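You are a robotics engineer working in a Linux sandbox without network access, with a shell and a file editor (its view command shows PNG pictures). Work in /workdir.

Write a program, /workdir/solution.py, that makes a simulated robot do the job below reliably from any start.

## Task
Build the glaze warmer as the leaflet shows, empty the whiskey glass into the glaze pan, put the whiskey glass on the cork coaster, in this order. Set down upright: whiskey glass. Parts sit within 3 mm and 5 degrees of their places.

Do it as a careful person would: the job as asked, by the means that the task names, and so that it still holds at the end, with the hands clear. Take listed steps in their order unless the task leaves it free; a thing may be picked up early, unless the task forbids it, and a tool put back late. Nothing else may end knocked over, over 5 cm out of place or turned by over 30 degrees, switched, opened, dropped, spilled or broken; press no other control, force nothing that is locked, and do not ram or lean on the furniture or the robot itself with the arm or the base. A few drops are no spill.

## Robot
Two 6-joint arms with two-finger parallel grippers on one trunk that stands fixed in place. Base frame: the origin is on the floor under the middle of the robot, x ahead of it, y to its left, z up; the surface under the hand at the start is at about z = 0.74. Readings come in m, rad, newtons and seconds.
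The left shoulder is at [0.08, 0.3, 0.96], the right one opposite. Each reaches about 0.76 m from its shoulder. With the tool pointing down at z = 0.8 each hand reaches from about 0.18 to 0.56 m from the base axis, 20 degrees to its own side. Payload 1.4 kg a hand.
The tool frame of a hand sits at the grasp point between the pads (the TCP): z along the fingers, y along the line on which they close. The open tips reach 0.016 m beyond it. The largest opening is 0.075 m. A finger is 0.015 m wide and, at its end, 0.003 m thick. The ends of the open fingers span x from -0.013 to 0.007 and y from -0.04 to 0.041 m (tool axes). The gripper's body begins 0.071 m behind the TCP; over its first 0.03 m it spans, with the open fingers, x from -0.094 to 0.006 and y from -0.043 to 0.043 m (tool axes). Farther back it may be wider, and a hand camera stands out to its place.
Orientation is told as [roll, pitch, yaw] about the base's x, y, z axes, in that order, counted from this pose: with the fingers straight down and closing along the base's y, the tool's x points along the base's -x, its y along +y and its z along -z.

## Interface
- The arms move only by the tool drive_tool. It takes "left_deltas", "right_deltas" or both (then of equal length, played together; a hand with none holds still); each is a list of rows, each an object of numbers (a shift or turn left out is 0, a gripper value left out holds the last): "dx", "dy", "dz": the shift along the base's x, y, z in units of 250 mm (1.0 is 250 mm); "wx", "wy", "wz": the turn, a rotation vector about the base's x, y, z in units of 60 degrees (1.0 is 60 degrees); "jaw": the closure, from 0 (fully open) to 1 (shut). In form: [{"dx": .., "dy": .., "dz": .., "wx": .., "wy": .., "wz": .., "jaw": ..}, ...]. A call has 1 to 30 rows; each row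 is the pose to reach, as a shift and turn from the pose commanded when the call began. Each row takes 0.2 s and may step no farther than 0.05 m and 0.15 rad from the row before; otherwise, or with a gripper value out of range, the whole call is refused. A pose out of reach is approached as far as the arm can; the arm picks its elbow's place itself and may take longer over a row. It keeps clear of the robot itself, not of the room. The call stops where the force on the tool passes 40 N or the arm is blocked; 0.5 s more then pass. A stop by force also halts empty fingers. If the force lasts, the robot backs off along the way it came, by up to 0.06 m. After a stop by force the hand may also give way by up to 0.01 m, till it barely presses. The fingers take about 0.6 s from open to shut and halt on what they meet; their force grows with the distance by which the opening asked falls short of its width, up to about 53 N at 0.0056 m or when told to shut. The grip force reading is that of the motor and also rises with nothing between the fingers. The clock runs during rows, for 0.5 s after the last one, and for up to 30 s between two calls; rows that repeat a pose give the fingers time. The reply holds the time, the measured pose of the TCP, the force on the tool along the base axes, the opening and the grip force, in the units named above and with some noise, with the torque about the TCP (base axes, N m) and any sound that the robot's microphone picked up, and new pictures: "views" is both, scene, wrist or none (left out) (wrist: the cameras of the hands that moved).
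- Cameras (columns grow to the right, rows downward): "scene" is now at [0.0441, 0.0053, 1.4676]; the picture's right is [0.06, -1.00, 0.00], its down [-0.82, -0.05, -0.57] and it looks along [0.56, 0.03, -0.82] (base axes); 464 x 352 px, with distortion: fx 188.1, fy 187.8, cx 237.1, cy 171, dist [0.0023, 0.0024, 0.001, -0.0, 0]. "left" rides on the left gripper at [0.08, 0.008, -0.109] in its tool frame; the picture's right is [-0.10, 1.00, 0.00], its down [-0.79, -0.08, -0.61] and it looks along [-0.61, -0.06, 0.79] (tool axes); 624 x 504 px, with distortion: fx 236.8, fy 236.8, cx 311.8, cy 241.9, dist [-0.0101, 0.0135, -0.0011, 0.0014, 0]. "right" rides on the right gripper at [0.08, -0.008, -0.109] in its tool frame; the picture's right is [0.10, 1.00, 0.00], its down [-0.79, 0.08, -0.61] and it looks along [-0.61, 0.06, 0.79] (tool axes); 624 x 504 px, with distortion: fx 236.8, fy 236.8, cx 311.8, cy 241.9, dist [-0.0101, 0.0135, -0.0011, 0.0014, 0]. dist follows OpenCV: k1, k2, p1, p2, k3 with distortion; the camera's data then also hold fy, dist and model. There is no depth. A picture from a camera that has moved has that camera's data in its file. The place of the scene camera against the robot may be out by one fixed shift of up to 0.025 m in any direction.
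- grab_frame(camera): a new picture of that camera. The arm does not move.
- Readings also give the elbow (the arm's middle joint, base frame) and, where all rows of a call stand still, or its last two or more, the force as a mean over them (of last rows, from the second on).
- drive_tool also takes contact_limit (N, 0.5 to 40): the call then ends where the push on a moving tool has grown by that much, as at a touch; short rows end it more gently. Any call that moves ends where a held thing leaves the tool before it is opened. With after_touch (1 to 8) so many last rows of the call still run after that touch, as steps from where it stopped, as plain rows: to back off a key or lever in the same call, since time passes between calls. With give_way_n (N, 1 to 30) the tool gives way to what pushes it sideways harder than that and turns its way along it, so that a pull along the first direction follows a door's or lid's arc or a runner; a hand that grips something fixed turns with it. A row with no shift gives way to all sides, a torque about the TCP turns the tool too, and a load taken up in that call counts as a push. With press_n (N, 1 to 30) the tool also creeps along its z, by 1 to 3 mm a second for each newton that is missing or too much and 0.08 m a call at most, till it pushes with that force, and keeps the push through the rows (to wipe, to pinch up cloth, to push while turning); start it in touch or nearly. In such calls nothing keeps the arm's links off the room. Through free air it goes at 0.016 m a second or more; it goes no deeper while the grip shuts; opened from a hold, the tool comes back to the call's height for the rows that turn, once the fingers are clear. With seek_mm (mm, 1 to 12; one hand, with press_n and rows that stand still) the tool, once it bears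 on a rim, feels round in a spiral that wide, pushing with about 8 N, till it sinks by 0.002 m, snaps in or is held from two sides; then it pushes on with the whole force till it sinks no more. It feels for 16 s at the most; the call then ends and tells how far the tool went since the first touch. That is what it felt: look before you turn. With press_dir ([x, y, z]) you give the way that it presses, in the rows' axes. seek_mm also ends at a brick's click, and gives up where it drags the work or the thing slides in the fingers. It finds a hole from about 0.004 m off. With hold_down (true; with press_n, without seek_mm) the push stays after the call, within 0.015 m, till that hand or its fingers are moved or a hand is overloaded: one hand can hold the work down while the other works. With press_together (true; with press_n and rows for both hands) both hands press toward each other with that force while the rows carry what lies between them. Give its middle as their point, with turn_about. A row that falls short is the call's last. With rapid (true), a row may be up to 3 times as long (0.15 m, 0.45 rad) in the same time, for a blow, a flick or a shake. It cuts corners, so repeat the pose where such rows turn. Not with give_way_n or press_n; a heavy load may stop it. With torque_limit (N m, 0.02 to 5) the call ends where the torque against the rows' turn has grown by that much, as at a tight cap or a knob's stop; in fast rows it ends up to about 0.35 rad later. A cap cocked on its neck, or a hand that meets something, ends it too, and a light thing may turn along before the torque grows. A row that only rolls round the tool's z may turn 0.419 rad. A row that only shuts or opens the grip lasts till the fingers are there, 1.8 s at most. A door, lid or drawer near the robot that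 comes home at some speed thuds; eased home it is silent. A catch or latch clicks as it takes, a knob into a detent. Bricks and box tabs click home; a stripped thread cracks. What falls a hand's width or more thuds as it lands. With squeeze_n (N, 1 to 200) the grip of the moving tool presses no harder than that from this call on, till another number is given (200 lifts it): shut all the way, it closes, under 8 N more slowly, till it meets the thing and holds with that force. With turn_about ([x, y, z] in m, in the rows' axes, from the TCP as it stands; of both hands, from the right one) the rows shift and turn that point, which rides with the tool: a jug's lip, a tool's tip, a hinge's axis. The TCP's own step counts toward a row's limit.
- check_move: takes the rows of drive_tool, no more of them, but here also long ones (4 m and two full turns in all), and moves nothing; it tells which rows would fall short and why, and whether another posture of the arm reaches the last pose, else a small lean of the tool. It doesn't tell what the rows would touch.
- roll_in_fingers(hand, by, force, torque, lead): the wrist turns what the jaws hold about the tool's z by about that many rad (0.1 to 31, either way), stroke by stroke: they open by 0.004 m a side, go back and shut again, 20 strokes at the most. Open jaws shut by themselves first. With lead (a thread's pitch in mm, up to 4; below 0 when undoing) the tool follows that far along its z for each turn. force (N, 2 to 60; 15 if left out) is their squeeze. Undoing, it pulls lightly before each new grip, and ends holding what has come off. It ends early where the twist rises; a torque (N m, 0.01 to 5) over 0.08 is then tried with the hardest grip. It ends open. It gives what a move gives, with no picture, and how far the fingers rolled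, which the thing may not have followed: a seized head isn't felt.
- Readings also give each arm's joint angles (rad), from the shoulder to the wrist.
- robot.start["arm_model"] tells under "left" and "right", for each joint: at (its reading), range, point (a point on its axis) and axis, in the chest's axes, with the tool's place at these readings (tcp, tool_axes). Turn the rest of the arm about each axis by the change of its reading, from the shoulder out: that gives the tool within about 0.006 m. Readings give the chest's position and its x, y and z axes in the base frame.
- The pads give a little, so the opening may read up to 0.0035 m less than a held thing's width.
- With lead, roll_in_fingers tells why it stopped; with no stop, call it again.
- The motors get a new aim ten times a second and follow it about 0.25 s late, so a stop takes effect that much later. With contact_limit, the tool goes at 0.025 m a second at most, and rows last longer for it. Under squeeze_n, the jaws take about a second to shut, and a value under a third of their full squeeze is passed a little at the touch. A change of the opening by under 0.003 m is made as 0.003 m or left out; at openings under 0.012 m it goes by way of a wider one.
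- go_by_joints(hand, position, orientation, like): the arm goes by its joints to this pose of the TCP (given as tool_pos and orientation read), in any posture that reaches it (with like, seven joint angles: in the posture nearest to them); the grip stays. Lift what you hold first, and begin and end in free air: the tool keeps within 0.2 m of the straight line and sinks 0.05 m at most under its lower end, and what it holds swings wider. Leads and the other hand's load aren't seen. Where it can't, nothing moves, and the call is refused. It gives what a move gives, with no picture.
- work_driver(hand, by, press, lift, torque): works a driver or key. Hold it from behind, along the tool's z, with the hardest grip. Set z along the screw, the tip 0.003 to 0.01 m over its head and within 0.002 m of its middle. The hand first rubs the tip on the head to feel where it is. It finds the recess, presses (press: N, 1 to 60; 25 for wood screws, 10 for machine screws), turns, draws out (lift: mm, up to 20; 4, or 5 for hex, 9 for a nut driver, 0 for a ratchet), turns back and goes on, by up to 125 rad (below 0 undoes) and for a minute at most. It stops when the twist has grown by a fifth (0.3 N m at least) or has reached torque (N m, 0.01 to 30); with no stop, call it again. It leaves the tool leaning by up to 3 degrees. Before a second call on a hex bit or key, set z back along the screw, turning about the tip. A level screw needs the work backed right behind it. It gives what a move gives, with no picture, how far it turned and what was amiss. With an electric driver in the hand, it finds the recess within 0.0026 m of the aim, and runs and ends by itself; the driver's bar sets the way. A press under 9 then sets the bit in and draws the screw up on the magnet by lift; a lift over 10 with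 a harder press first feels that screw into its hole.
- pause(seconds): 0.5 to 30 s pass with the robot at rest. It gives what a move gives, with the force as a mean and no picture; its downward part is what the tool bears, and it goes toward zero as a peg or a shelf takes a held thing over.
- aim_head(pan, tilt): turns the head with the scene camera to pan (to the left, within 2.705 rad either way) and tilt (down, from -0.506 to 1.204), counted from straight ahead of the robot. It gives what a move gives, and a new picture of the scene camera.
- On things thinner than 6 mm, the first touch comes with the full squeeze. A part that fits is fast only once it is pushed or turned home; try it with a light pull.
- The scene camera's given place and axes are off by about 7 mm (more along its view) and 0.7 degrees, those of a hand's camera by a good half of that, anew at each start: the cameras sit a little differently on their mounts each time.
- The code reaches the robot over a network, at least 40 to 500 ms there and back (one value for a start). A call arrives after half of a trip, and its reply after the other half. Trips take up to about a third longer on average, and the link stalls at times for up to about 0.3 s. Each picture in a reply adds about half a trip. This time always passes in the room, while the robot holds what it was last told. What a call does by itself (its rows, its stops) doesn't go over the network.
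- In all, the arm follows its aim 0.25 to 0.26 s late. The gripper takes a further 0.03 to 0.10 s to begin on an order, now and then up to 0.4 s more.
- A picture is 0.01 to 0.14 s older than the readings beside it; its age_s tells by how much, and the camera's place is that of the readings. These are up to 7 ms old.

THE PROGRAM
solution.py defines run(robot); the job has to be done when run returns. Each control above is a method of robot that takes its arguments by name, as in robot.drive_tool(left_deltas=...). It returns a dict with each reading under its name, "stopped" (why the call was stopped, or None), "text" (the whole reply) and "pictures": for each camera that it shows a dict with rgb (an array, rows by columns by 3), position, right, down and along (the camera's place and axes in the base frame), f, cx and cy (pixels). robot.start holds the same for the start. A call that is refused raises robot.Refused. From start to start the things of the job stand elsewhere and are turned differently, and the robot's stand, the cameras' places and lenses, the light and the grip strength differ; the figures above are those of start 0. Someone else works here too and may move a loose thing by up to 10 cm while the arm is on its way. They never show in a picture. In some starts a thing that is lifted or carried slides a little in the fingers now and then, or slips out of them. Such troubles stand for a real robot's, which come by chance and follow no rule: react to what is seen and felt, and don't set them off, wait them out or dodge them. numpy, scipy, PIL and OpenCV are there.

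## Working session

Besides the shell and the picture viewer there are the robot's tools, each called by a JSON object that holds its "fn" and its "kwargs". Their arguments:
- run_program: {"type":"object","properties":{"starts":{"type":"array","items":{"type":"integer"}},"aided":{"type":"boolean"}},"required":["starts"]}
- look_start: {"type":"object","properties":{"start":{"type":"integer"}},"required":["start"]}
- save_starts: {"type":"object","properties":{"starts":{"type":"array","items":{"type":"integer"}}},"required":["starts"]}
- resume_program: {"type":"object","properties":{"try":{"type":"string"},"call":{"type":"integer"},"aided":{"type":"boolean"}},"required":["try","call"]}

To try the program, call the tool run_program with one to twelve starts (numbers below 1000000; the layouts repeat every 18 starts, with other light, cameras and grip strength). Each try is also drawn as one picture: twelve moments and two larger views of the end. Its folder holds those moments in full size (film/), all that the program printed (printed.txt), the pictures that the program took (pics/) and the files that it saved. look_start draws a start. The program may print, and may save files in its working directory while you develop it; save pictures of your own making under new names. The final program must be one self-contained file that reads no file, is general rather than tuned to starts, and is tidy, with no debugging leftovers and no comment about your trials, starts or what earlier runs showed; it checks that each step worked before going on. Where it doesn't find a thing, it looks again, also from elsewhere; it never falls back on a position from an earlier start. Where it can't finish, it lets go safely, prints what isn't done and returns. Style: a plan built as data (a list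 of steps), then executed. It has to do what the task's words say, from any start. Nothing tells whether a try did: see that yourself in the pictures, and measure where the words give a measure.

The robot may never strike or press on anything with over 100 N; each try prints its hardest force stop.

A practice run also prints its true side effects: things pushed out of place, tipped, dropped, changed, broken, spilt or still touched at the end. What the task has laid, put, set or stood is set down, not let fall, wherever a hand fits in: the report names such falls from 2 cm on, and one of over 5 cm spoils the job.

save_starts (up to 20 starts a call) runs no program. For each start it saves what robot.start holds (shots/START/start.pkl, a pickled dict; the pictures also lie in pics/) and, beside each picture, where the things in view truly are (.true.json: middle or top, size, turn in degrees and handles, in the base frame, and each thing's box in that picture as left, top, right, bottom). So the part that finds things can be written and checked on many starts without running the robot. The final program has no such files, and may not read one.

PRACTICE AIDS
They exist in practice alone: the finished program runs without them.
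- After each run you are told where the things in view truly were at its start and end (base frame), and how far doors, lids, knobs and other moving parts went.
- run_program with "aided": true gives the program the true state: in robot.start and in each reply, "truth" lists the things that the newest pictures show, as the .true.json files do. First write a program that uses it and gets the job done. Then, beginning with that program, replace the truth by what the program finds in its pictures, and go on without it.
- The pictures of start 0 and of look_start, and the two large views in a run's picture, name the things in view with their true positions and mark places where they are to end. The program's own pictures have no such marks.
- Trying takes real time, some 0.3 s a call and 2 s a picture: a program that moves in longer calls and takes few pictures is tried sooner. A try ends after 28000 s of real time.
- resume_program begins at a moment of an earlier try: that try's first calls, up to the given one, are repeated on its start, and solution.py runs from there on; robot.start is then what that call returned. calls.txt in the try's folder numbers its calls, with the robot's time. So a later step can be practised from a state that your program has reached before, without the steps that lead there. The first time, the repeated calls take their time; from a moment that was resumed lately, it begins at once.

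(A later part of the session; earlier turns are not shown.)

```bash
cd /workdir; wc -l src/*.py; cat build.sh; cat src/80_handling.py
```

```text
   129 src/10_geometry.py
   375 src/20_shapes.py
   308 src/30_vision.py
   123 src/40_kinematics.py
   252 src/50_arm.py
   214 src/60_bench.py
   179 src/70_looking.py
   208 src/75_grips.py
   350 src/80_handling.py
    57 src/90_plan.py
  2195 total
#!/bin/bash
cd /workdir; if [ -n "$1" ]; then cat src/*.py dev/rec.py "$@" > solution.py; else cat src/*.py > solution.py; fi; python3 -m py_compile solution.py
# --------------------------------------------------------------------------------------- handling

# Where a thing may go: poses on a support, how deep it goes in there, and how far off it may end.
Place = namedtuple("Place", "support poses depth tolerance")
PRESS = 1.5

# How widely a part that will not go in is tried beside where the cameras put its place.
FEELING = [0.001, 0.001, 0, 0, 0, 1.2 * DEG]


def shows_liquid(shot, glass):
    """Whether the lower part of a glass looks more amber than what lies to both sides of it."""
    across = unit(np.cross(UP, glass.position - shot.eye))

    def blueness(*offsets):
        aside, z = combinations(offsets, (0.010, 0.013, 0.016))
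        colours = shot.colours(shot.project(carry(glass.pose, times(z, UP)) + times(aside, across))[None])[0]
        return np.median((colours[:, 2] + 5) / (colours[:, 0] + 5))

    beside = min(blueness(-0.036, -0.033, -0.030), blueness(0.030, 0.033, 0.036), 0.8)
    return blueness(*np.linspace(-0.016, 0.016, 9)) < 0.72 * beside


class Handler(Lookout):
    """Picks things up, sets them down and pours."""

    def goals(self, place):
        return self.bench[place.support].pose @ place.poses

    def spot(self, where, depth=0.0):
        return Place("board", (inverse(self.bench["board"].pose) @ where)[None], depth, 0.003 if depth else 0.008)

    def measure(self, arm, shots):
        """Looks how the load sits in the fingers, where it may have slid; the hand's own shot comes first."""
        thing, scenery, tries = arm.load, self.bench.scenery, []
        if not arm.has_grip:
            raise Trouble(f"the {thing.name} is not properly in the fingers")
        for doubt in (1, 4):
            slide = np.array([[2 * doubt, 1, 2 * doubt], [0.8 * doubt ** 0.5, 2 * doubt, 0.8 * doubt ** 0.5]])
            prior = spread_about(arm.tool, thing.pose, slide[0] / 1000, slide[1] * DEG)
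            prior += spread(0, UP * 1.5 * DEG * (thing.name == "pan"), axes(thing.pose))
            fit = fit_edges(thing, shots, [thing], scenery, prior)
            tries.append((fit.share - 0.02 * doubt, fit, thing.pose))
            arm.place_load()
            if fit.share > 0.7 or fit.in_view < 25:
                break
        _, fit, where = max(tries, key=lambda t: t[0])
        if fit.share < 0.4 and fit.in_view >= 25:
            raise Trouble(f"the {thing.name} does not show in the fingers")
        thing.pose = where
        if shots[-1].sure and not shots[0].sure:
            fit = fit_edges(thing, shots[1:], [thing], scenery, spread(0.0015, 0.3 * DEG))
            where = thing.pose if fit.holds() else where
        arm.hold(thing, inverse(where) @ arm.tool)

    def close_in(self, thing, plan, back=above, **doubts):
        """Brings the fingers to a thing after a last look at it; gives the tool's pose there."""
        arm, opening = plan.arm, plan.grips.opening
        arm.set_fingers(opening)
        self.travel(arm, back(thing.pose @ plan.grip))
        arm.settle(back(thing.pose @ plan.grip), 0.02)
        shot = self.look(arm)
        self.roll_call([shot])
        if self.is_missing(thing, [shot], **doubts):
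            raise Trouble(f"the {thing.name} is no longer in place")
        target = thing.pose @ plan.grip
        if arm.gaps(target[None], opening, [self.other(arm).body]).min() < 0:
            raise Trouble(f"the other hand is in the way at the {thing.name}")
        arm.follow([target], GENTLE)
        arm.settle(target, 0.002)
        if norm(origin(arm.tool) - origin(target)) > 0.006:
            arm.follow([back(target)], GENTLE)
            raise Trouble(f"the {arm.name} hand was held up at the {thing.name}")
        return target

    def hover(self, arm, tool):
        """Where the hand with its load stops above a pose: lower than usual if something hangs over it."""
        steps = np.linspace(tool, above(tool), 14)
        gaps = arm.gaps(steps, arm.opening, self.bench.obstacles, arm.load, arm.load_in_tool).min((1, 2))
        return steps[(np.minimum(gaps, 0.02) + 0.06 * steps[:, 2, 3]).argmax()]

    def pinch_rim(self, arm, pan, grips):
        """Shuts the fingers on the pan's rim; gives the angle by which that swivels it, from the shift of its bowl."""
        def spoke():
            self.bench.refit(bowl, [arm.shoot()], 0.003)
            return bowl.position - fingers

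        bowl, fingers = Thing("pan", bowl_shape(), pan.pose), origin(arm.tool)
        before = spoke()
        arm.grasp(grips)
        return np.cross(before, spoke())[2] / PAN_RADIUS ** 2

    def pick_up(self, thing, plan):
        arm, grips, grip = plan.arm, plan.grips, plan.grip
        self.look_round(arm, thing)
        target = self.close_in(thing, plan)
        if thing.name == "pan":
            grip = upright(yaw=-self.pinch_rim(arm, thing, grips)) @ grip
        elif grips.sink:
            arm.ease(shifted(target, -UP * grips.sink), PRESS)
            arm.grasp(grips)
            grip = inverse(thing.pose) @ arm.tool
        else:
            arm.grasp(grips)
        self.bench.mounted.pop(thing, None)
        thing.last_pose = thing.pose
        arm.hold(thing, grip)
        if not arm.has_grip:
            raise Trouble(f"the fingers have missed the {thing.name}")
        arm.ease(target, -WEIGHTS[thing.name], wiggle=0)
        arm.follow([self.hover(arm, target)], GENTLE)

    def take_over(self, thing, plan):
        """Has the other hand hold a thing out, and takes it from there."""
        giver, arm = plan.giving.arm, plan.arm
        self.take(thing, plan.giving)
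        self.park(arm)
        self.travel(giver, giver.tool_for(plan.meeting))
        self.measure(giver, [self.look(giver)])
        self.close_in(thing, plan, behind, shift=0.005, rise=0.005, tilt=2 * DEG)
        arm.grasp(plan.grips)
        if not arm.has_grip:
            self.release(arm, behind)
            raise Trouble(f"the {arm.name} hand has missed the {thing.name}")
        arm.hold(thing, plan.grip)
        self.release(giver, behind)

    def take(self, thing, plan):
        """Gets a thing into the planned grip, unless it is there already."""
        if plan.arm.load is not thing:
            (self.take_over if plan.giving else self.pick_up)(thing, plan)
            self.measure(plan.arm, [self.look(plan.arm)])

    def inspect(self, arm, watched):
        """Looks at the load and round it, with both cameras if the other one watches."""
        shots = [self.look(arm)] + ([self.look(self.other(arm))] if watched else [])
        self.measure(arm, shots)
        self.roll_call(shots)

    def seat(self, arm, place, number):
        """Steers the load into its place, until that bears it; tells whether the other hand watches."""
        thing, depth, close = arm.load, place.depth, 0.42 * place.tolerance
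        push, down = WEIGHTS[thing.name] + PRESS, place.tolerance + 0.001

        def raised(height, feeler=np.zeros(6)):
            return arm.tool_for(shifted(nudged(self.goals(place)[number], feeler), UP * height))

        def offset():
            return thing.position - origin(self.goals(place)[number])

        self.park(self.other(arm))
        waiting = self.hover(arm, raised(0))
        self.travel(arm, waiting)
        arm.settle(waiting, 0.02)
        watched = self.watch(arm, self.goals(place)[number])
        self.inspect(arm, watched)
        for feeler in self.chance.normal(0, FEELING, (4, 6)) * [[0], [0], [1], [1]]:
            arm.settle(raised(depth + 0.007), 0.002)
            self.inspect(arm, watched)
            if norm(offset()[:2] - feeler[:2]) > close:
                arm.settle(raised(depth + 0.006, feeler), close)
            arm.ease(raised(max(depth - 0.006, 0), feeler))
            if depth == 0 or offset()[2] < depth - 0.001:
                arm.ease(raised(-0.001), push)
                self.inspect(arm, watched)
                for _ in range(3):
                    if offset()[2] < down and norm(offset()[:2]) > close:
                        arm.ease(shifted(arm.aimed_at, -0.7 * offset() * [1, 1, 0]))
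                if offset()[2] < down and norm(offset()[:2]) < place.tolerance:
                    return watched
                arm.ease(raised(0), -push)
            arm.rise(depth + 0.007 - offset()[2])
        raise Trouble(f"the {thing.name} does not go into its place")

    def release(self, arm, back=above):
        arm.hold(None)
        arm.set_fingers(max(arm.grips.opening, arm.opening))
        arm.aim = arm.reading
        arm.follow([back(arm.tool)], GENTLE)

    def deliver(self, thing, place, plan):
        """Takes a thing to a place, lets go and looks whether it sits there."""
        arm = plan.arm
        self.take(thing, plan)
        watched = self.seat(arm, place, plan.goal)
        self.release(arm)
        shots = [self.look(self.other(arm))] if watched else []
        while len(shots) < 2:
            shots.append(self.view(arm, thing.top[None] + UP * 0.002, earlier=shots)[0])
        goal = self.goals(place)[plan.goal]
        fit = self.bench.refit(thing, [shot for shot in shots if shot.sure] or shots, 0.002, 0.002, DEG)
        error = twist_between(goal, thing.pose)
        if fit.fails(0.4):
            thing.lose()
            raise Trouble(f"the {thing.name} does not show in its place")
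        drift = thing.top - Thing(thing.name, thing.shape, goal).top
        if norm(error[:2]) > place.tolerance or max(error[2], norm(drift[:2])) > place.tolerance + 0.0005 or norm(error[3:]) > 3 * DEG:
            raise Trouble(f"the {thing.name} sits off its place")
        if place.depth:
            thing.pose = goal

    def detours(self, thing, planner):
        """Ways to set the thing itself, or one that is in its way, down elsewhere so that a plan comes about."""
        bench = self.bench
        movers = [thing] + [other for other in self.loose if other is not thing and not self.holder(thing)
                            and other.name in SET_ASIDE
                            and planner([obstacle for obstacle in bench.obstacles if obstacle is not other])]
        for mover in movers:
            stand_in, spots = Thing(mover.name, mover.shape), bench.free_spots(mover)
            for stand_in.pose in spots[::1 + len(spots) // 50]:
                first = plan_transfer(self.arms, bench.obstacles, mover, stand_in.pose[None])
                onward = first and planner([stand_in if other is mover else other for other in bench.obstacles],
                                           stand_in if mover is thing else thing)
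                if onward:
                    yield first.cost + onward.cost, mover, self.spot(stand_in.pose), first

    def plan(self, thing, place, surcharge=None):
        """How to take a thing to a place; makes room or changes the grip first where it has to."""
        def planner(obstacles, subject=thing):
            goals = self.goals(place)
            if not has_room(subject, goals[0], obstacles):
                return None
            direct = plan_transfer(self.arms, obstacles, subject, goals, surcharge)
            if direct or thing.name in VESSELS:
                return direct
            return plan_handover(self.arms, obstacles, subject, goals, self.chance)

        plan = planner(self.bench.obstacles)
        if plan is None:
            detours = list(itertools.islice(self.detours(thing, planner), 6))
            if detours:
                self.deliver(*min(detours, key=lambda detour: detour[0])[1:])
                plan = planner(self.bench.obstacles)
        if plan is None:
            raise Trouble(f"no hand can take the {thing.name} where it has to go")
        return plan

    def choose(self, names):
        """Of things that are alike, the one in hand or else one that a hand can take and that nothing lies on."""
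        def hindrance(thing):
            lifted = carry(shifted(thing.pose, UP * 0.01), thing.shape.skin(0.01))
            buried = any(other.distance(lifted).min() < 0 for other in self.loose if other is not thing)
            return not self.holder(thing), not ways_to_hold(self.arms, self.bench.obstacles, thing), buried

        things = [self.bench[name] for name in names if self.bench[name] not in self.bench.mounted]
        return min(things, key=hindrance) if things[1:] else things[0]

    def put(self, thing, place):
        self.deliver(thing, place, self.plan(thing, place))
        self.bench.mount(thing, self.bench[place.support])

    def empty(self, glass, place):
        """Empties the glass into the pan, in a grip that also suits the place where it goes next."""
        pan = self.bench["pan"]

        def pour(arm, grip):
            return plan_pour(arm, self.bench.obstacles, glass, pan, grip)

        def pouring_costs(arm, grips):
            _, first, back = np.unique(np.round(grips[:, 2, 2], 3), True, True)
            return np.array([pour(arm, grip)[0] for grip in grips[first]])[back]

        plan = self.plan(glass, place, pouring_costs)
        arm = plan.arm
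        self.take(glass, plan)
        self.park(self.other(arm))
        for _ in range(3):
            grip = inverse(arm.load_in_tool)
            cost, path = pour(arm, grip)
            if cost == np.inf:
                raise Trouble("the glass cannot be tipped as it is held")
            self.travel(arm, path[0])
            arm.settle(path[0], 0.005, wiggle=0)
            shot = self.look(arm)
            self.measure(arm, [shot])
            if effort(twist_between(pose(), arm.load_in_tool @ grip) * [1, 1, 1, 0.3, 0.3, 0.3]) < 0.005:
                break
        rim = Thing("pan", bowl_shape(), pan.pose)
        if self.bench.refit(rim, [shot], 0.003, 0.003).fails():
            raise Trouble("the pan does not show under the glass")
        arm.follow(path[:3], STEADY)
        arm.follow(path[3:], POURING)
        arm.send([arm.aim] * 12)
        arm.follow(path[::-1], STEADY)
        shot = self.look(arm)
        self.measure(arm, [shot])
        if shows_liquid(shot, glass):
            raise Trouble("the glass does not look empty")

    def level(self, coaster, _):
        """Nudges a coaster that hangs over the board's edge onto the board, for a glass to stand upright on it."""
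        def overhang():
            out, beyond = self.bench.nearest_edge(coaster.position)
            return out, (beyond + 0.02) * (-0.008 < beyond < 0.025)

        out, push = overhang()
        if not push:
            return
        heading, lean = combinations(np.arange(0, 360, 15) * DEG, np.array([0, 10, 20]) * DEG)
        beside = np.r_[coaster.position[:2], TABLE_Z + 0.004] + out * (FEET["coaster"] + 0.015)
        nudges = Grips(inverse(coaster.pose) @ on_tiptoe(beside, heading, lean), lean, 0.0, 0.0)
        ends, plans = np.array([coaster.pose, shifted(coaster.pose, -out * (push + 0.012))]), []
        for arm in self.arms:
            costs = grip_costs(arm, nudges, ends, self.bench.obstacles, coaster).sum(0)
            plans.append(Transfer(costs.min(), arm, nudges, nudges.poses[costs.argmin()]))
        plan = cheapest(plans)
        if plan is None:
            raise Trouble("no hand can get at the coaster")
        self.look_round(plan.arm, coaster)
        end = shifted(self.close_in(coaster, plan), -out * (push + 0.012))
        plan.arm.follow([end], GENTLE / 2)
        plan.arm.follow([shifted(end, out * 0.01), above(shifted(end, out * 0.01))], GENTLE)
        plan.arm.set_fingers(WIDEST)
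        coaster.lose()
        self.find_lost()
        if overhang()[1]:
            raise Trouble("the coaster still hangs over the edge")

    def recover(self):
        """Gets the hands clear after a trouble, and finds what is lost."""
        for arm in self.arms:
            arm.aim = arm.reading
            if arm.load and not arm.has_grip:
                for thing in [arm.load] + [thing for thing in self.loose if thing.name in FRAMES
                                           and norm(thing.position - arm.load.position) < 0.18]:
                    thing.lose()
                self.release(arm)
            elif arm.tool[2, 3] < BOARD_Z + 0.11:
                arm.follow([above(arm.tool)], GENTLE)
        self.find_lost()

    def put_back(self, arm):
        """Lets go of a load where it was taken or, failing that, on whatever lies under it."""
        thing = arm.load
        try:
            self.seat(arm, self.spot(thing.last_pose, PEG_LENGTH if thing.name in FRAMES else 0), 0)
        except Trouble:
            with suppress(Trouble):
                arm.follow([shifted(arm.tool, UP * (TABLE_Z - thing.position[2]))], GENTLE, contact_limit=8)
        self.release(arm)

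    def withdraw(self, arm):
        """Frees a hand and takes it out of the way."""
        if arm.load and arm.has_grip:
            self.put_back(arm)
        elif arm.load:
            self.release(arm)
        self.park(arm)
```

```bash
cd /workdir; cat src/90_plan.py; cat src/75_grips.py
```

```text
# ------------------------------------------------------------------------------------------- plan

def place_on(support, at, turns, depth=0.0, tolerance=0.003):
    return Place(support, spun(pose(at), turns), depth, tolerance)


Step = namedtuple("Step", "text action things place needed", defaults=(None, True))
ANY_TURN = range(0, 360, 10)
PLATE_Z = BASE_HEIGHT + FRAME_HEIGHT
ON_COASTER = place_on("coaster", UP * COASTER_HEIGHT, ANY_TURN, tolerance=0.008)

PLAN = [
    Step("put the fuel can into the recess of the base", Handler.put, ["can"],
         place_on("base", UP * (BASE_HEIGHT - RECESS_DEPTH), ANY_TURN, RECESS_DEPTH)),
    Step("stand a side frame in the left holes", Handler.put, FRAMES,
         Place("base", FRAME_SLOTS[0] @ FLIPS, PEG_LENGTH, 0.003)),
    Step("stand a side frame in the right holes", Handler.put, FRAMES,
         Place("base", FRAME_SLOTS[1] @ FLIPS, PEG_LENGTH, 0.003)),
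    Step("lay the top plate on the frames' pegs", Handler.put, ["plate"],
         place_on("base", UP * PLATE_Z, (0, 180), PEG_LENGTH)),
    Step("set the pan between the plate's pins, handle to the near left", Handler.put, ["pan"],
         place_on("base", UP * (PLATE_Z + PLATE_THICKNESS), [135], PEG_LENGTH, 0.0021)),
    Step("see that the coaster lies level", Handler.level, ["coaster"], needed=False),
    Step("empty the whiskey glass into the pan", Handler.empty, ["glass"], ON_COASTER),
    Step("set the whiskey glass on the coaster", Handler.put, ["glass"], ON_COASTER),
]
ATTEMPTS = 8


def carry_out(handler, step):
    """Tries a step until it has worked; tells whether it did."""
    for _ in range(ATTEMPTS):
        try:
            handler.recover()
            step.action(handler, handler.choose(step.things), step.place)
            return True
        except Trouble as trouble:
            print(f"Trouble trying to {step.text}: {trouble}")
    return False


def run(robot):
    handler, steps = Handler(robot), list(PLAN)
    try:
        handler.get_ready()
    except Trouble as trouble:
        print("Cannot begin:", trouble)
    else:
        while steps and (carry_out(handler, steps[0]) or not steps[0].needed):
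            steps.pop(0)
        for arm in handler.arms:
            try:
                handler.withdraw(arm)
            except Trouble as trouble:
                print(f"Trouble clearing the {arm.name} hand: {trouble}")
    for step in steps:
        print("Not done:", step.text)
# ------------------------------------------------------------------------------------------ grips

# Tool poses in a thing's own frame that hold it alike, each with a cost; the opening to come with and
# the one to expect, the squeeze, how much lower the hand goes so that its tips feel the ground, and
# the thing's axes along which the hand can come and go.
Grips = namedtuple("Grips", "poses costs opening width squeeze sink way_out", defaults=(200, 0.0, UP))
FINGERTIP = np.array([0.003, 0, 0.015])


def on_tiptoe(point, heading, lean):
    """Tool poses that have the fingertips at a point."""
    return pose(point, tool_axes(heading, lean)) @ pose(-FINGERTIP)


def can_grips():
    """Across its barrel, from any side."""
    heading, lean = combinations(np.arange(0, 360, 10) * DEG, np.r_[10:51:5, 60:370:15] * DEG)
    poses = pose(times(0.020 + 0.011 * np.clip(2 * np.cos(lean), -1, 1), UP), tool_axes(heading, lean))
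    return [Grips(poses, np.minimum(4 * (lean - 0.55) ** 2, 4), WIDEST, 0.055, 40, way_out=np.ones(3))]


def frame_grips():
    """By the faces of a bar, in its middle if there is room; lying down, by the edges of a bar or post."""
    def on_all_sides(poses, costs):
        return (FLIPS[:, None] @ poses).reshape(-1, 4, 4), np.tile(costs, len(FLIPS))

    lean, ahead = combinations(np.arange(0, 66, 5) * DEG, (-0.012, 0, 0.012, 0.022))
    faces = on_all_sides(pose(times(ahead, X_AXIS) + UP * 0.051, tool_axes(0, lean)),
                         (lean - 0.5) ** 2 + 30 * np.abs(ahead))
    spots = [(x, side * 0.0235, 0) for x in (-0.018, 0, 0.018) for side in (1, -1)]
    spots += [(side * 0.045, 0, np.pi / 2) for side in (1, -1)]
    x, y, heading, lean = np.array([(*spot, lean * DEG) for spot in spots for lean in range(-10, 61, 10)]).T
    edges = on_all_sides(inverse(LYING) @ on_tiptoe(np.c_[x, y, 0 * x + 0.001], heading, lean), 4 + lean ** 2)
    return [Grips(*faces, 0.030, 0.008), Grips(*edges, 0.036, 0.0165, sink=0.004, way_out=Y_AXIS)]


def plate_grips():
    """Between its big hole and one edge; less deep where room is short, with the very tips if it lies flat."""
    side, way, lean = combinations(np.arange(4) * np.pi / 2, (1, -1), np.arange(0, 51, 5) * DEG)
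    deep = upright(yaw=side) @ pose((0.0542, 0, 0.004), tool_axes(way * np.pi / 2, lean))
    half, tips = (upright(yaw=side) @ on_tiptoe((0.0542, 0, z), way * np.pi / 2, lean) for z in (-0.003, 0.005))
    return [Grips(deep, (lean - 0.5) ** 2, 0.060, 0.037), Grips(half, 4 + lean, 0.049, 0.037),
            Grips(tips, 5 + lean, 0.049, 0.037, sink=0.004)]


def pan_grips():
    """By the rim: held by its round handle, the pan would swivel down."""
    side, way, lean = combinations(np.arange(30, 331, 10) * DEG, (1, -1), np.arange(0, 56, 5) * DEG)
    poses = upright(yaw=side) @ pose((0.060, 0, 0.062), tool_axes(way * np.pi / 2, lean))
    return [Grips(poses, (lean - 0.5) ** 2, 0.030, 0.005)]


def glass_grips():
    heading, lean = combinations(np.arange(0, 360, 10) * DEG, np.arange(50, 71, 4) * DEG)
    return [Grips(pose(UP * 0.056, tool_axes(heading, lean)), 0 * lean, WIDEST, 0.052, 35)]


GRIPS = {"can": can_grips(), "near frame": frame_grips(), "far frame": frame_grips(), "plate": plate_grips(),
         "pan": pan_grips(), "glass": glass_grips()}
WEIGHTS = {"can": 1.1, "near frame": 3.0, "far frame": 3.0, "plate": 5.0, "pan": 3.8, "glass": 2.0}
SET_ASIDE = ("can", "pan", "glass")


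def above(tools):
    """Where the hand waits before it comes down between its fingers' faces, and goes when it leaves."""
    closing = tools[..., :3, 1]
    way = unit(UP - times(np.clip(closing[..., 2], -0.7, 0.7), closing))
    return shifted(tools, way * np.maximum(0.05, BOARD_Z + 0.12 - tools[..., 2:3, 3]))


def behind(tools):
    """The same for a hand that meets the other one in the air."""
    return tools @ pose(-0.055 * UP)


def awkwardness(arm, tools, opening, obstacles, gripped=None, back=above):
    """How badly each tool pose, with the way to it, suits the arm: infinite where it is not possible."""
    _, first, again = np.unique(np.round(tools.reshape(-1, 16), 4) + 0.0, True, True, axis=0)
    tools = tools[first]
    slack = np.minimum(arm.slack(tools), arm.slack(back(tools)))
    cost, fine = np.full(len(tools), np.inf), slack > 0.05
    if fine.any():
        gaps = np.minimum(*(arm.gaps(T, opening, obstacles, gripped) for T in (tools[fine], back(tools[fine]))))
        crowding = shortfall(slack[fine], 0.3) + shortfall(gaps, np.array([0.025, 0.01])).sum((1, 2))
        cost[fine] = np.where(gaps.min((1, 2)) > 0.001, 3 * crowding, np.inf)
    return cost[again.ravel()]


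def grip_costs(arm, grips, poses, obstacles, gripped=None):
    """The cost of each grip (columns) on a thing that rests at each of the poses (rows)."""
    upwards = poses[:, 2, :3] @ unit(-grips.poses[:, :3, 2] * grips.way_out).T > 0.5
    costs = np.full(upwards.shape, np.inf)
    if upwards.any():
        costs[upwards] = awkwardness(arm, (poses[:, None] @ grips.poses)[upwards], grips.opening, obstacles, gripped)
    return costs + grips.costs


def possible(grips, costs):
    return grips._replace(poses=grips.poses[costs < np.inf], costs=costs[costs < np.inf])


def ways_to_hold(arms, obstacles, thing):
    """Arms and grips that can take a thing. A held thing keeps its grip."""
    for arm in arms:
        if arm.load is thing:
            return [(arm, arm.grips._replace(poses=inverse(arm.load_in_tool)[None], costs=np.zeros(1)))]
    ways = [(arm, possible(grips, grip_costs(arm, grips, thing.pose[None], obstacles, thing)[0]))
            for arm, grips in itertools.product(arms, GRIPS[thing.name])]
    return [(arm, grips) for arm, grips in ways if len(grips.poses)]


# An arm takes a thing in a grip to a goal (by its number), maybe from another transfer at a meeting pose.
Transfer = namedtuple("Transfer", "cost arm grips grip goal giving meeting", defaults=(None, None, None))


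def has_room(thing, goal, obstacles):
    """Whether a thing can come down on a goal without meeting anything that could be set aside."""
    skin = carry(shifted(goal, times([0, 0.03], UP)), thing.shape.skin(0.008))
    return all(other.distance(skin).min() > 0.004 for other in obstacles
               if other.name in SET_ASIDE and other.name != thing.name)


def cheapest(plans):
    return min((plan for plan in plans if plan.cost < np.inf), key=lambda plan: plan.cost, default=None)


def plan_transfer(arms, obstacles, thing, goals, surcharge=None):
    """The least awkward arm, grip and goal for a thing, or None."""
    others, plans = [other for other in obstacles if other is not thing], []
    for arm, grips in ways_to_hold(arms, obstacles, thing):
        costs = grip_costs(arm, grips, goals, others) + 0.1 * norm(twist_between(thing.pose, goals)[:, 3:])[:, None]
        costs += surcharge(arm, grips.poses) if surcharge else 0
        goal, grip = np.unravel_index(costs.argmin(), costs.shape)
        plans.append(Transfer(costs.min(), arm, grips, grips.poses[grip], goal))
    return cheapest(plans)


def gaps_between_hands(first, second):
    """How far apart two hands stay on one thing, for each grip of the first (rows) and of the second."""
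    a, b = (np.vstack([*hand_balls(grips.opening), hand_balls(grips.width)[0]]) for grips in (first, second))
    centres = carry(inverse(first.poses)[:, None] @ second.poses, b[:, :3])
    return np.array([(Balls(a).distance(row) - b[:, 3]).min(1) for row in centres])


def plan_handover(arms, obstacles, thing, goals, chance):
    """A transfer in which one hand picks the thing up and the other takes it over in the air, or None."""
    def a_few(grips):
        order = np.argsort(grips.costs + chance.uniform(0, 1.5, len(grips.costs)))[:30]
        return grips._replace(poses=grips.poses[order], costs=grips.costs[order])

    def meeting_costs(arm, grips):
        tools = (meetings[:, None] @ grips.poses).reshape(-1, 4, 4)
        costs = awkwardness(arm, tools, grips.opening, others, back=behind) + 0.3 * np.maximum(tools[:, 2, 2] + 1, 1)
        return costs.reshape(len(meetings), -1) + grips.costs

    others, plans = [other for other in obstacles if other is not thing], []
    meetings = pose(chance.uniform((0.3, -0.1, 0.93), (0.44, 0.1, 1.03), (1000, 3)),
                    Rotation.from_quat(chance.normal(size=(1000, 4))).as_matrix())
    for giver, first in ways_to_hold(arms, obstacles, thing):
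        taker, first, second = arms[giver is arms[0]], a_few(first), GRIPS[thing.name][0]
        second = a_few(possible(second, grip_costs(taker, second, goals, others).min(0)))
        if not len(second.poses):
            continue
        gaps = gaps_between_hands(first, second)
        costs = (meeting_costs(giver, first)[:, :, None] + meeting_costs(taker, second)[:, None]
                 + np.where(gaps > 0.007, 3 * shortfall(gaps, 0.025), np.inf))
        for m, i, j in zip(*np.unravel_index(np.argsort(costs, axis=None)[:40], costs.shape)):
            body = giver.body_at(meetings[m] @ first.poses[i], first.width)
            if taker.gaps((meetings[m] @ second.poses[j])[None], second.opening, [body])[0, 0, 0] > 0.02:
                goal = grip_costs(taker, second, goals, others)[:, j].argmin()
                giving = Transfer(first.costs[i], giver, first, first.poses[i])
                plans.append(Transfer(costs[m, i, j] + 3, taker, second, second.poses[j], goal, giving, meetings[m]))
                break
    return cheapest(plans)


def pouring_poses(pan, clearance):
    """Ways of tipping a glass with its lip over the pan: for each, the glass's poses from upright to past level.

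    The lip comes down as the glass clears the rim, and goes up a little at the end, when the hand dips.
    """
    way, drift, spin = (values[:, None] * DEG for values in combinations(
        range(0, 360, 10), (-30, 0, 30), (-70, -60, -50, -40, 40, 50, 60, 70)))
    share, inset = np.linspace(0, 1, 15), 0.035
    tilt, out = 110 * DEG * share, turn(times(way + drift * share, UP))
    foot_room = np.minimum(GLASS_HEIGHT * np.cos(tilt), inset / np.tan(tilt + 1e-6))
    height = PAN_HEIGHT + clearance + np.maximum(foot_room, -0.05 * np.cos(tilt))
    lip = origin(pan) - (PAN_RADIUS - inset) * out[..., 0] + times(height, UP)
    return (pose(lip, out @ turn(times(tilt, Y_AXIS))) @ pose((-GLASS_RADIUS, 0, -GLASS_HEIGHT))
            @ upright(yaw=spin * (1 - 0.25 * share)))


def plan_pour(arm, obstacles, glass, pan, grip):
    """The cost of the least awkward way to empty a glass that is held so, and the tool's path."""
    for surcharge, clearance in enumerate((0.021, 0.031)):
        paths = pouring_poses(pan.pose, clearance) @ upright(yaw=-heading_of(grip)) @ grip
        slack = arm.slack(paths[:, ::2]).min(1)
        roomiest = np.argsort(-slack)[:80]
        paths, slack = paths[roomiest], slack[roomiest]
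        gaps = arm.gaps(paths[:, ::2].reshape(-1, 4, 4), 2 * GLASS_RADIUS, obstacles, glass, inverse(grip))
        gaps = gaps.reshape(len(paths), -1, len(obstacles), 2).min(1)
        costs = surcharge + 3 * (shortfall(slack, 0.3) + shortfall(gaps, np.array([0.03, 0.02])).sum((1, 2)))
        costs[(slack < 0.03) | (gaps.min((1, 2)) < 0.008)] = np.inf
        if costs.min() < np.inf:
            break
    return costs.min(), paths[costs.argmin()]
```

```bash
cd /workdir; cat src/10_geometry.py src/50_arm.py
```

```text
"""Builds the glaze warmer, empties the whiskey glass into its pan and sets the glass on the coaster.

Every part has a small 3D model whose edges are fitted to the pictures. The board and the parts on
it calibrate each arm as it works; a part in the hand is measured against the warmer and steered
into its place. Lengths are in metres, poses are 4 x 4 matrices in the base frame, or stacks of them.
"""
import itertools
from collections import defaultdict, namedtuple
from contextlib import suppress

import cv2
import numpy as np
from scipy.spatial.transform import Rotation

# ------------------------------------------------------------------------------------------ poses

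X_AXIS, Y_AXIS, UP = np.eye(3)
DEG = np.pi / 180
FINGERS_DOWN = np.diag([-1.0, 1.0, -1.0])
inverse = np.linalg.inv


def norm(v):
    return np.linalg.norm(v, axis=-1)


def unit(v):
    v = np.asarray(v, float)
    return v / (norm(v)[..., None] + 1e-12)


def wrap(angle):
    return (angle + np.pi) % (2 * np.pi) - np.pi


def times(amounts, vector):
    return np.asarray(amounts, float)[..., None] * vector


def turn(vector):
    vector = np.asarray(vector, float)
    return Rotation.from_rotvec(vector.reshape(-1, 3)).as_matrix().reshape(vector.shape + (3,))


def turn_vector(R):
    return Rotation.from_matrix(R.reshape(-1, 3, 3)).as_rotvec().reshape(R.shape[:-1])


def pose(position=(0, 0, 0), R=np.eye(3)):
    T = np.zeros(np.broadcast_shapes(np.shape(position)[:-1], R.shape[:-2]) + (4, 4))
    T[..., :3, :3], T[..., :3, 3], T[..., 3, 3] = R, position, 1
    return T


def origin(T):
    return T[..., :3, 3]


def axes(T):
    return T[..., :3, :3]


def upright(position=(0, 0, 0), yaw=0.0):
    return pose(position, turn(times(yaw, UP)))


def carry(T, points):
    """One point, or a list of points, given in the frame T."""
    points = np.asarray(points, float)
    if points.ndim == 1:
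        return axes(T) @ points + origin(T)
    return points @ axes(T).swapaxes(-1, -2) + origin(T)[..., None, :]


def shifted(T, by):
    return pose(origin(T) + by, axes(T))


def nudged(T, twist):
    """T shifted by twist[:3] and turned about its own origin by twist[3:], in base axes."""
    return pose(origin(T) + twist[..., :3], turn(twist[..., 3:]) @ axes(T))


def twist_between(A, B):
    """The twist that nudges A onto B."""
    return np.concatenate([origin(B) - origin(A), turn_vector(axes(B) @ axes(A).swapaxes(-1, -2))], -1)


def yaw_of(T):
    return np.arctan2(T[..., 1, 0] - T[..., 0, 1], T[..., 0, 0] + T[..., 1, 1])


def heading_of(T):
    """The way that a tool's fingers lean."""
    return np.arctan2(-T[..., 0, 1], T[..., 1, 1])


def tilt_of(T):
    return np.arccos(np.clip(T[..., 2, 2], -1, 1))


def tool_axes(heading, lean, roll=0.0):
    """Fingers leaning from straight down towards a heading, then rolled about that heading."""
    return turn(times(heading, UP)) @ turn(times(roll, X_AXIS)) @ turn(times(lean, -Y_AXIS)) @ FINGERS_DOWN


def orthonormal(R):
    u, _, vt = np.linalg.svd(R)
    return u @ vt


def spread(shift, angle, frame=np.eye(3)):
    """Covariance of a twist from standard deviations along and about the axes of a frame."""
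    root = np.kron(np.eye(2), frame) @ np.diag(np.r_[np.ones(3) * shift, np.ones(3) * angle] + 1e-6)
    return root @ root.T


def spread_about(pivot, T, shift, angle):
    """Covariance of the twist of T if it shifts along and turns about the axes of a pivot."""
    lever = np.eye(6)
    lever[:3, 3:] = np.cross(np.eye(3), origin(T) - origin(pivot)).T
    return lever @ spread(shift, angle, axes(pivot)) @ lever.T


def combinations(*choices):
    """Every combination of the given values, as one array for each kind."""
    return np.array(list(itertools.product(*choices)), float).T


# ------------------------------------------------------------------------------------------- arms

ROW_KEYS = ("dx", "dy", "dz", "wx", "wy", "wz")
ROW_UNITS = np.repeat([0.25, np.pi / 3], 3)
VESSELS = ("pan", "glass")
BRISK, STEADY, POURING, GENTLE = 0.04, 0.022, 0.012, 0.008
STIFFNESS = np.array([80, 90, 80, 28, 28, 28])
BEYOND_CHANCE = np.array([0.004, 0.004, 0.005, 0.012, 0.012, 0.012])

# A dying wiggle of all joints, which lets each come to rest in the middle of its friction.
WIGGLE = np.outer(np.linspace(1, 0, 12) * (-1) ** np.arange(12), [10, 20, -18, 18, 18, 15]) / 1000


class Trouble(Exception):
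    """A step did not work out."""


def effort(twists):
    return np.maximum(norm(twists[..., :3]), 0.33 * norm(twists[..., 3:]))


def shortfall(value, wanted):
    return np.clip(1 - value / wanted, 0, None) ** 2


def paced(path, pace):
    """Poses along a path, at most a pace apart and closer at its ends."""
    steps = twist_between(path[:-1], path[1:])
    covered = np.r_[0, np.cumsum(effort(steps) + 1e-9)]
    count = int(covered[-1] / pace) + (3 if covered[-1] > pace else 1)
    speed = np.minimum(1, (1 + np.minimum(np.arange(count), np.arange(count)[::-1])) / 3)
    index = np.interp(np.cumsum(speed) / speed.sum() * covered[-1], covered, np.arange(len(path)))
    whole = np.minimum(index.astype(int), len(steps) - 1)
    return nudged(path[whole], steps[whole] * (index - whole)[:, None])


class Arm:
    """One arm with its camera. All poses given to it are true ones, not readings."""

    def __init__(self, robot, name):
        self.robot, self.name, self.side = robot, name, 1 if name == "left" else -1
        self.chain = Chain(robot.start["arm_model"][name], np.array(robot.start["chest position"]))
        self.calibration = Calibration(self.chain)
        self.load, self.load_in_tool, self.grips = None, None, None
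        self.read(robot.start)
        self.aim = self.reading
        self.lens = Shot(robot.start["pictures"][name])
        self.lens.pose = inverse(self.reading) @ self.lens.pose
        fingers = Thing("fingers", fingers_shape(self.side, self.opening), pose())
        fit_edges(self.lens, [self.lens], [fingers], (), spread(0.0035, 0.0035))
        self.lens.cover_gripper(pose(), self.side, self.opening)

    def read(self, reply):
        R = Rotation.from_euler("xyz", reply[self.name + "_orientation"]).as_matrix() @ FINGERS_DOWN
        self.reading = pose(reply[self.name + "_tool_pos"], R)
        self.angles = self.chain.solve(self.reading)
        self.opening = reply[self.name + "_opening"]

    @property
    def tool(self):
        return self.calibration.tool(self.angles)

    @property
    def aimed_at(self):
        return self.calibration.tool(self.chain.solve(self.aim))

    @property
    def body(self):
        return self.body_at(self.tool, self.opening)

    def body_at(self, tool, opening):
        """The arm and hand as a thing in the room."""
        angles, hand = self.chain.solve(tool), np.vstack(hand_balls(opening))
        joints = self.chain.joints(angles)
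        links = np.vstack([np.linspace(a, b, 7) for a, b in zip(joints, joints[1:])])
        balls = [np.c_[links, np.full(len(links), 0.045)], np.c_[self.chain.balls(angles), ARM_RADII],
                 np.c_[carry(tool, hand[:, :3]), hand[:, 3] + 0.004]]
        return Thing(self.name + " arm", Balls(np.vstack(balls)), pose())

    def send(self, aims, opening=None, **options):
        """Drives through poses given as readings."""
        rows = [dict(zip(ROW_KEYS, map(float, twist / ROW_UNITS))) for twist in twist_between(self.aim, np.array(aims))]
        if opening is not None:
            rows = [dict(row, jaw=float(np.clip(1 - opening / WIDEST, 0, 1))) for row in rows]
        before = self.reading
        try:
            reply = self.robot.drive_tool(**{self.name + "_deltas": rows}, **options)
        except self.robot.Refused as refusal:
            raise Trouble(f"a move of the {self.name} hand was refused: {refusal}") from refusal
        self.read(reply)
        self.aim = self.reading if reply["stopped"] else aims[-1]
        self.calibration.age(effort(twist_between(before, self.reading)))
        self.place_load()
        if reply["stopped"]:
            raise Trouble(f"the {self.name} hand was stopped: {reply['stopped']}")
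        return reply

    def place_load(self):
        if self.load:
            self.load.pose = self.tool @ self.load_in_tool

    def hold(self, thing, grip=None):
        """Notes what the fingers hold, and how."""
        self.load, self.load_in_tool = thing, None if thing is None else inverse(grip)
        self.place_load()

    @property
    def has_grip(self):
        return abs(self.opening - self.grips.width) < 0.003 + 0.04 * self.grips.width

    def tool_for(self, load_pose):
        return load_pose @ inverse(self.load_in_tool)

    def follow(self, path, pace, **options):
        """Takes the tool along a path from where it is."""
        aims = self.chain.forward(self.calibration.angles_for(np.array(path)))
        aims = paced(np.array([self.aim, *aims]), pace)
        for first in range(0, len(aims), 30):
            self.send(aims[first:first + 30], **options)

    def rise(self, by, pace=GENTLE):
        self.follow([shifted(self.aimed_at, UP * by)], pace)

    def ease(self, target, push=0.0, wiggle=1.0):
        """A short move that ends in a wiggle, pushing down by so many newtons more than before."""
        start, end = self.chain.solve(self.aim), self.calibration.angles_for(target)
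        aim = self.chain.forward(end)
        rise = (self.chain.forward(end + 1e-5 * np.eye(6))[:, 2, 3] - aim[2, 3]) / 1e-5
        share = np.minimum(np.arange(1, len(WIGGLE) + 1) / 5, 1)
        self.send(self.chain.forward(start + times(share, end - push * rise / STIFFNESS - start) + wiggle * WIGGLE))
        self.aim = aim

    def settle(self, target, tolerance, wiggle=1.0):
        """Brings the tool to rest on a target in free air; later moves allow for a miss that may recur."""
        for _ in range(3):
            self.ease(target, wiggle=wiggle)
            miss = twist_between(self.aim, self.reading)
            self.aim = nudged(self.aim, miss * np.clip(np.abs(miss) / BEYOND_CHANCE, 0.5, 1))
            error = twist_between(self.tool, target)
            if norm(error[:3] * [1, 1, 0.5]) + 0.03 * norm(error[3:]) < tolerance:
                break

    def set_fingers(self, opening, **options):
        self.send([self.aim] * 2, opening, **options)

    def grasp(self, grips):
        self.grips = grips
        self.set_fingers(0, squeeze_n=grips.squeeze)

    def shoot(self):
        shot = Shot(self.send([self.aim], views="wrist")["pictures"][self.name])
        shot.pose = self.tool @ self.lens.pose
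        shot.cover_gripper(self.tool, self.side, self.opening)
        return shot

    def calibrate(self, shot, landmarks, scenery):
        """Corrects the shot's pose, and the arm's calibration with it, from things at known places."""
        rates, tries = self.calibration.rates(self.angles, self.lens.pose), []
        for doubt in (0, 2.5):
            covariance = self.calibration.widened(doubt)
            fit = fit_edges(shot, [shot], landmarks, scenery, rates @ covariance @ rates.T)
            shot.pose = self.tool @ self.lens.pose
            tries.append((fit.share - 0.04 * doubt, fit, covariance))
            if fit.holds(0.78) or fit.in_view < 15:
                break
        _, fit, covariance = max(tries, key=lambda t: t[0])
        shot.sure = fit.holds(0.65)
        if shot.sure:
            self.calibration.learn(rates, fit, covariance)
        shot.pose = self.tool @ self.lens.pose
        self.place_load()

    def slack(self, tools):
        return self.chain.slack(self.calibration.angles_for(tools))

    def gaps(self, tools, opening, obstacles, gripped=None, load_in_tool=None):
        """For each tool pose: how far each obstacle is from the arm, and from the fingers with their load."""
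        fingers, body = hand_balls(opening)
        if load_in_tool is not None:
            skin = carry(load_in_tool, gripped.shape.skin())
            fingers = np.vstack([fingers, np.c_[skin, np.zeros(len(skin))]])
        links = self.chain.balls(self.chain.solve(tools))
        points = np.concatenate([links, carry(tools, np.vstack([body, fingers])[:, :3])], -2)
        radii = np.r_[ARM_RADII, body[:, 3], fingers[:, 3]]
        gaps = []
        for thing in obstacles:
            body_gaps, finger_gaps = np.split(thing.distance(points) - radii, [-len(fingers)], axis=-1)
            gaps.append([body_gaps.min(-1) + (thing is gripped and load_in_tool is not None),
                         finger_gaps.min(-1) + (thing is gripped)])
        return np.moveaxis(gaps, -1, 0)

    def swing(self, a, b):
        """Poses from a to b that swing about the shoulder and keep an upright load upright."""
        ends = np.array([a, b])
        out = origin(ends) - self.chain.shoulder
        bearing = np.arctan2(out[:, 1], out[:, 0])
        heading = bearing + wrap(heading_of(ends) - bearing)
        rest = turn(times(heading, -UP)) @ axes(ends)
        share = np.linspace(0, 1, 2 + int(effort(twist_between(a, b)) / 0.012))
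        bearing, heading, radius, z = (np.interp(share, [0, 1], v)
                                       for v in (bearing, heading, norm(out[:, :2]), out[:, 2]))
        R = turn(times(heading, UP)) @ turn(times(share, turn_vector(rest[1] @ rest[0].T))) @ rest[0]
        return pose(self.chain.shoulder + np.c_[radius * np.cos(bearing), radius * np.sin(bearing), z], R)

    def glide(self, a, b):
        """Poses from a to b on which all joints turn evenly."""
        start, end = self.calibration.angles_for(np.array([a, b]))
        return self.calibration.tool(np.linspace(start, end, 2 + int(np.abs(end - start).max() / 0.03)))

    def route(self, start, end, obstacles, chance):
        """The shortest path that keeps well clear of the obstacles, or None."""
        def room(path):
            return self.gaps(path, self.opening, obstacles, self.load, self.load_in_tool), self.slack(path)

        def cost(path):
            gaps, slack = room(path)
            if (gaps < np.minimum(margin, end_gaps - 0.001)).any() or slack.min() < min(0.04, end_slack - 0.02):
                return np.inf
            crowding = 1 + 60 * shortfall(gaps, 0.035).sum((1, 2)) + 20 * shortfall(slack, 0.15)
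            return effort(twist_between(path[:-1], path[1:])) @ crowding[1:]

        def through(*poses):
            return np.concatenate([way(a, b) for a, b in zip(poses, poses[1:])])

        def over(T, rise, pull):
            inward = unit((self.chain.shoulder - origin(T)) * [1, 1, 0])
            return shifted(T, UP * (max(start[2, 3], end[2, 3]) + rise - T[2, 3]) + pull * inward)

        def plain():
            return [way(start, end)] + [through(start, over(start, rise, pull), over(end, rise, pull), end)
                                        for rise in (0, 0.03, 0.06, 0.10) for pull in (0, 0.06)]

        def climbs(T):
            """A few clear ways up from a pose, most of which begin with a step aside."""
            steps = chance.normal(0, [0.05, 0.05, 0], (200, 3)) * (chance.uniform(size=(200, 1)) < 0.7)
            paths = (through(T, aside, over(aside, *chance.uniform((-0.03, -0.1), (0.16, 0.15))))
                     for aside in shifted(T, steps))
            return itertools.islice((path for path in paths if cost(path) < np.inf), 9)

        def roundabout():
            return [np.concatenate([up, way(up[-1], down[-1]), down[::-1]])
                    for up, down in itertools.product(climbs(start), climbs(end))]

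        end_gaps, end_slack = (values.min(0) for values in room(np.array([start, end])))
        ways = [self.swing] if self.load and self.load.name in VESSELS else [self.swing, self.glide]
        for margin, choices, way in itertools.product((0.018, 0.005), (plain, roundabout), ways):
            best = min(choices(), key=cost, default=None)
            if best is not None and cost(best) < np.inf:
                return best
        return None
```

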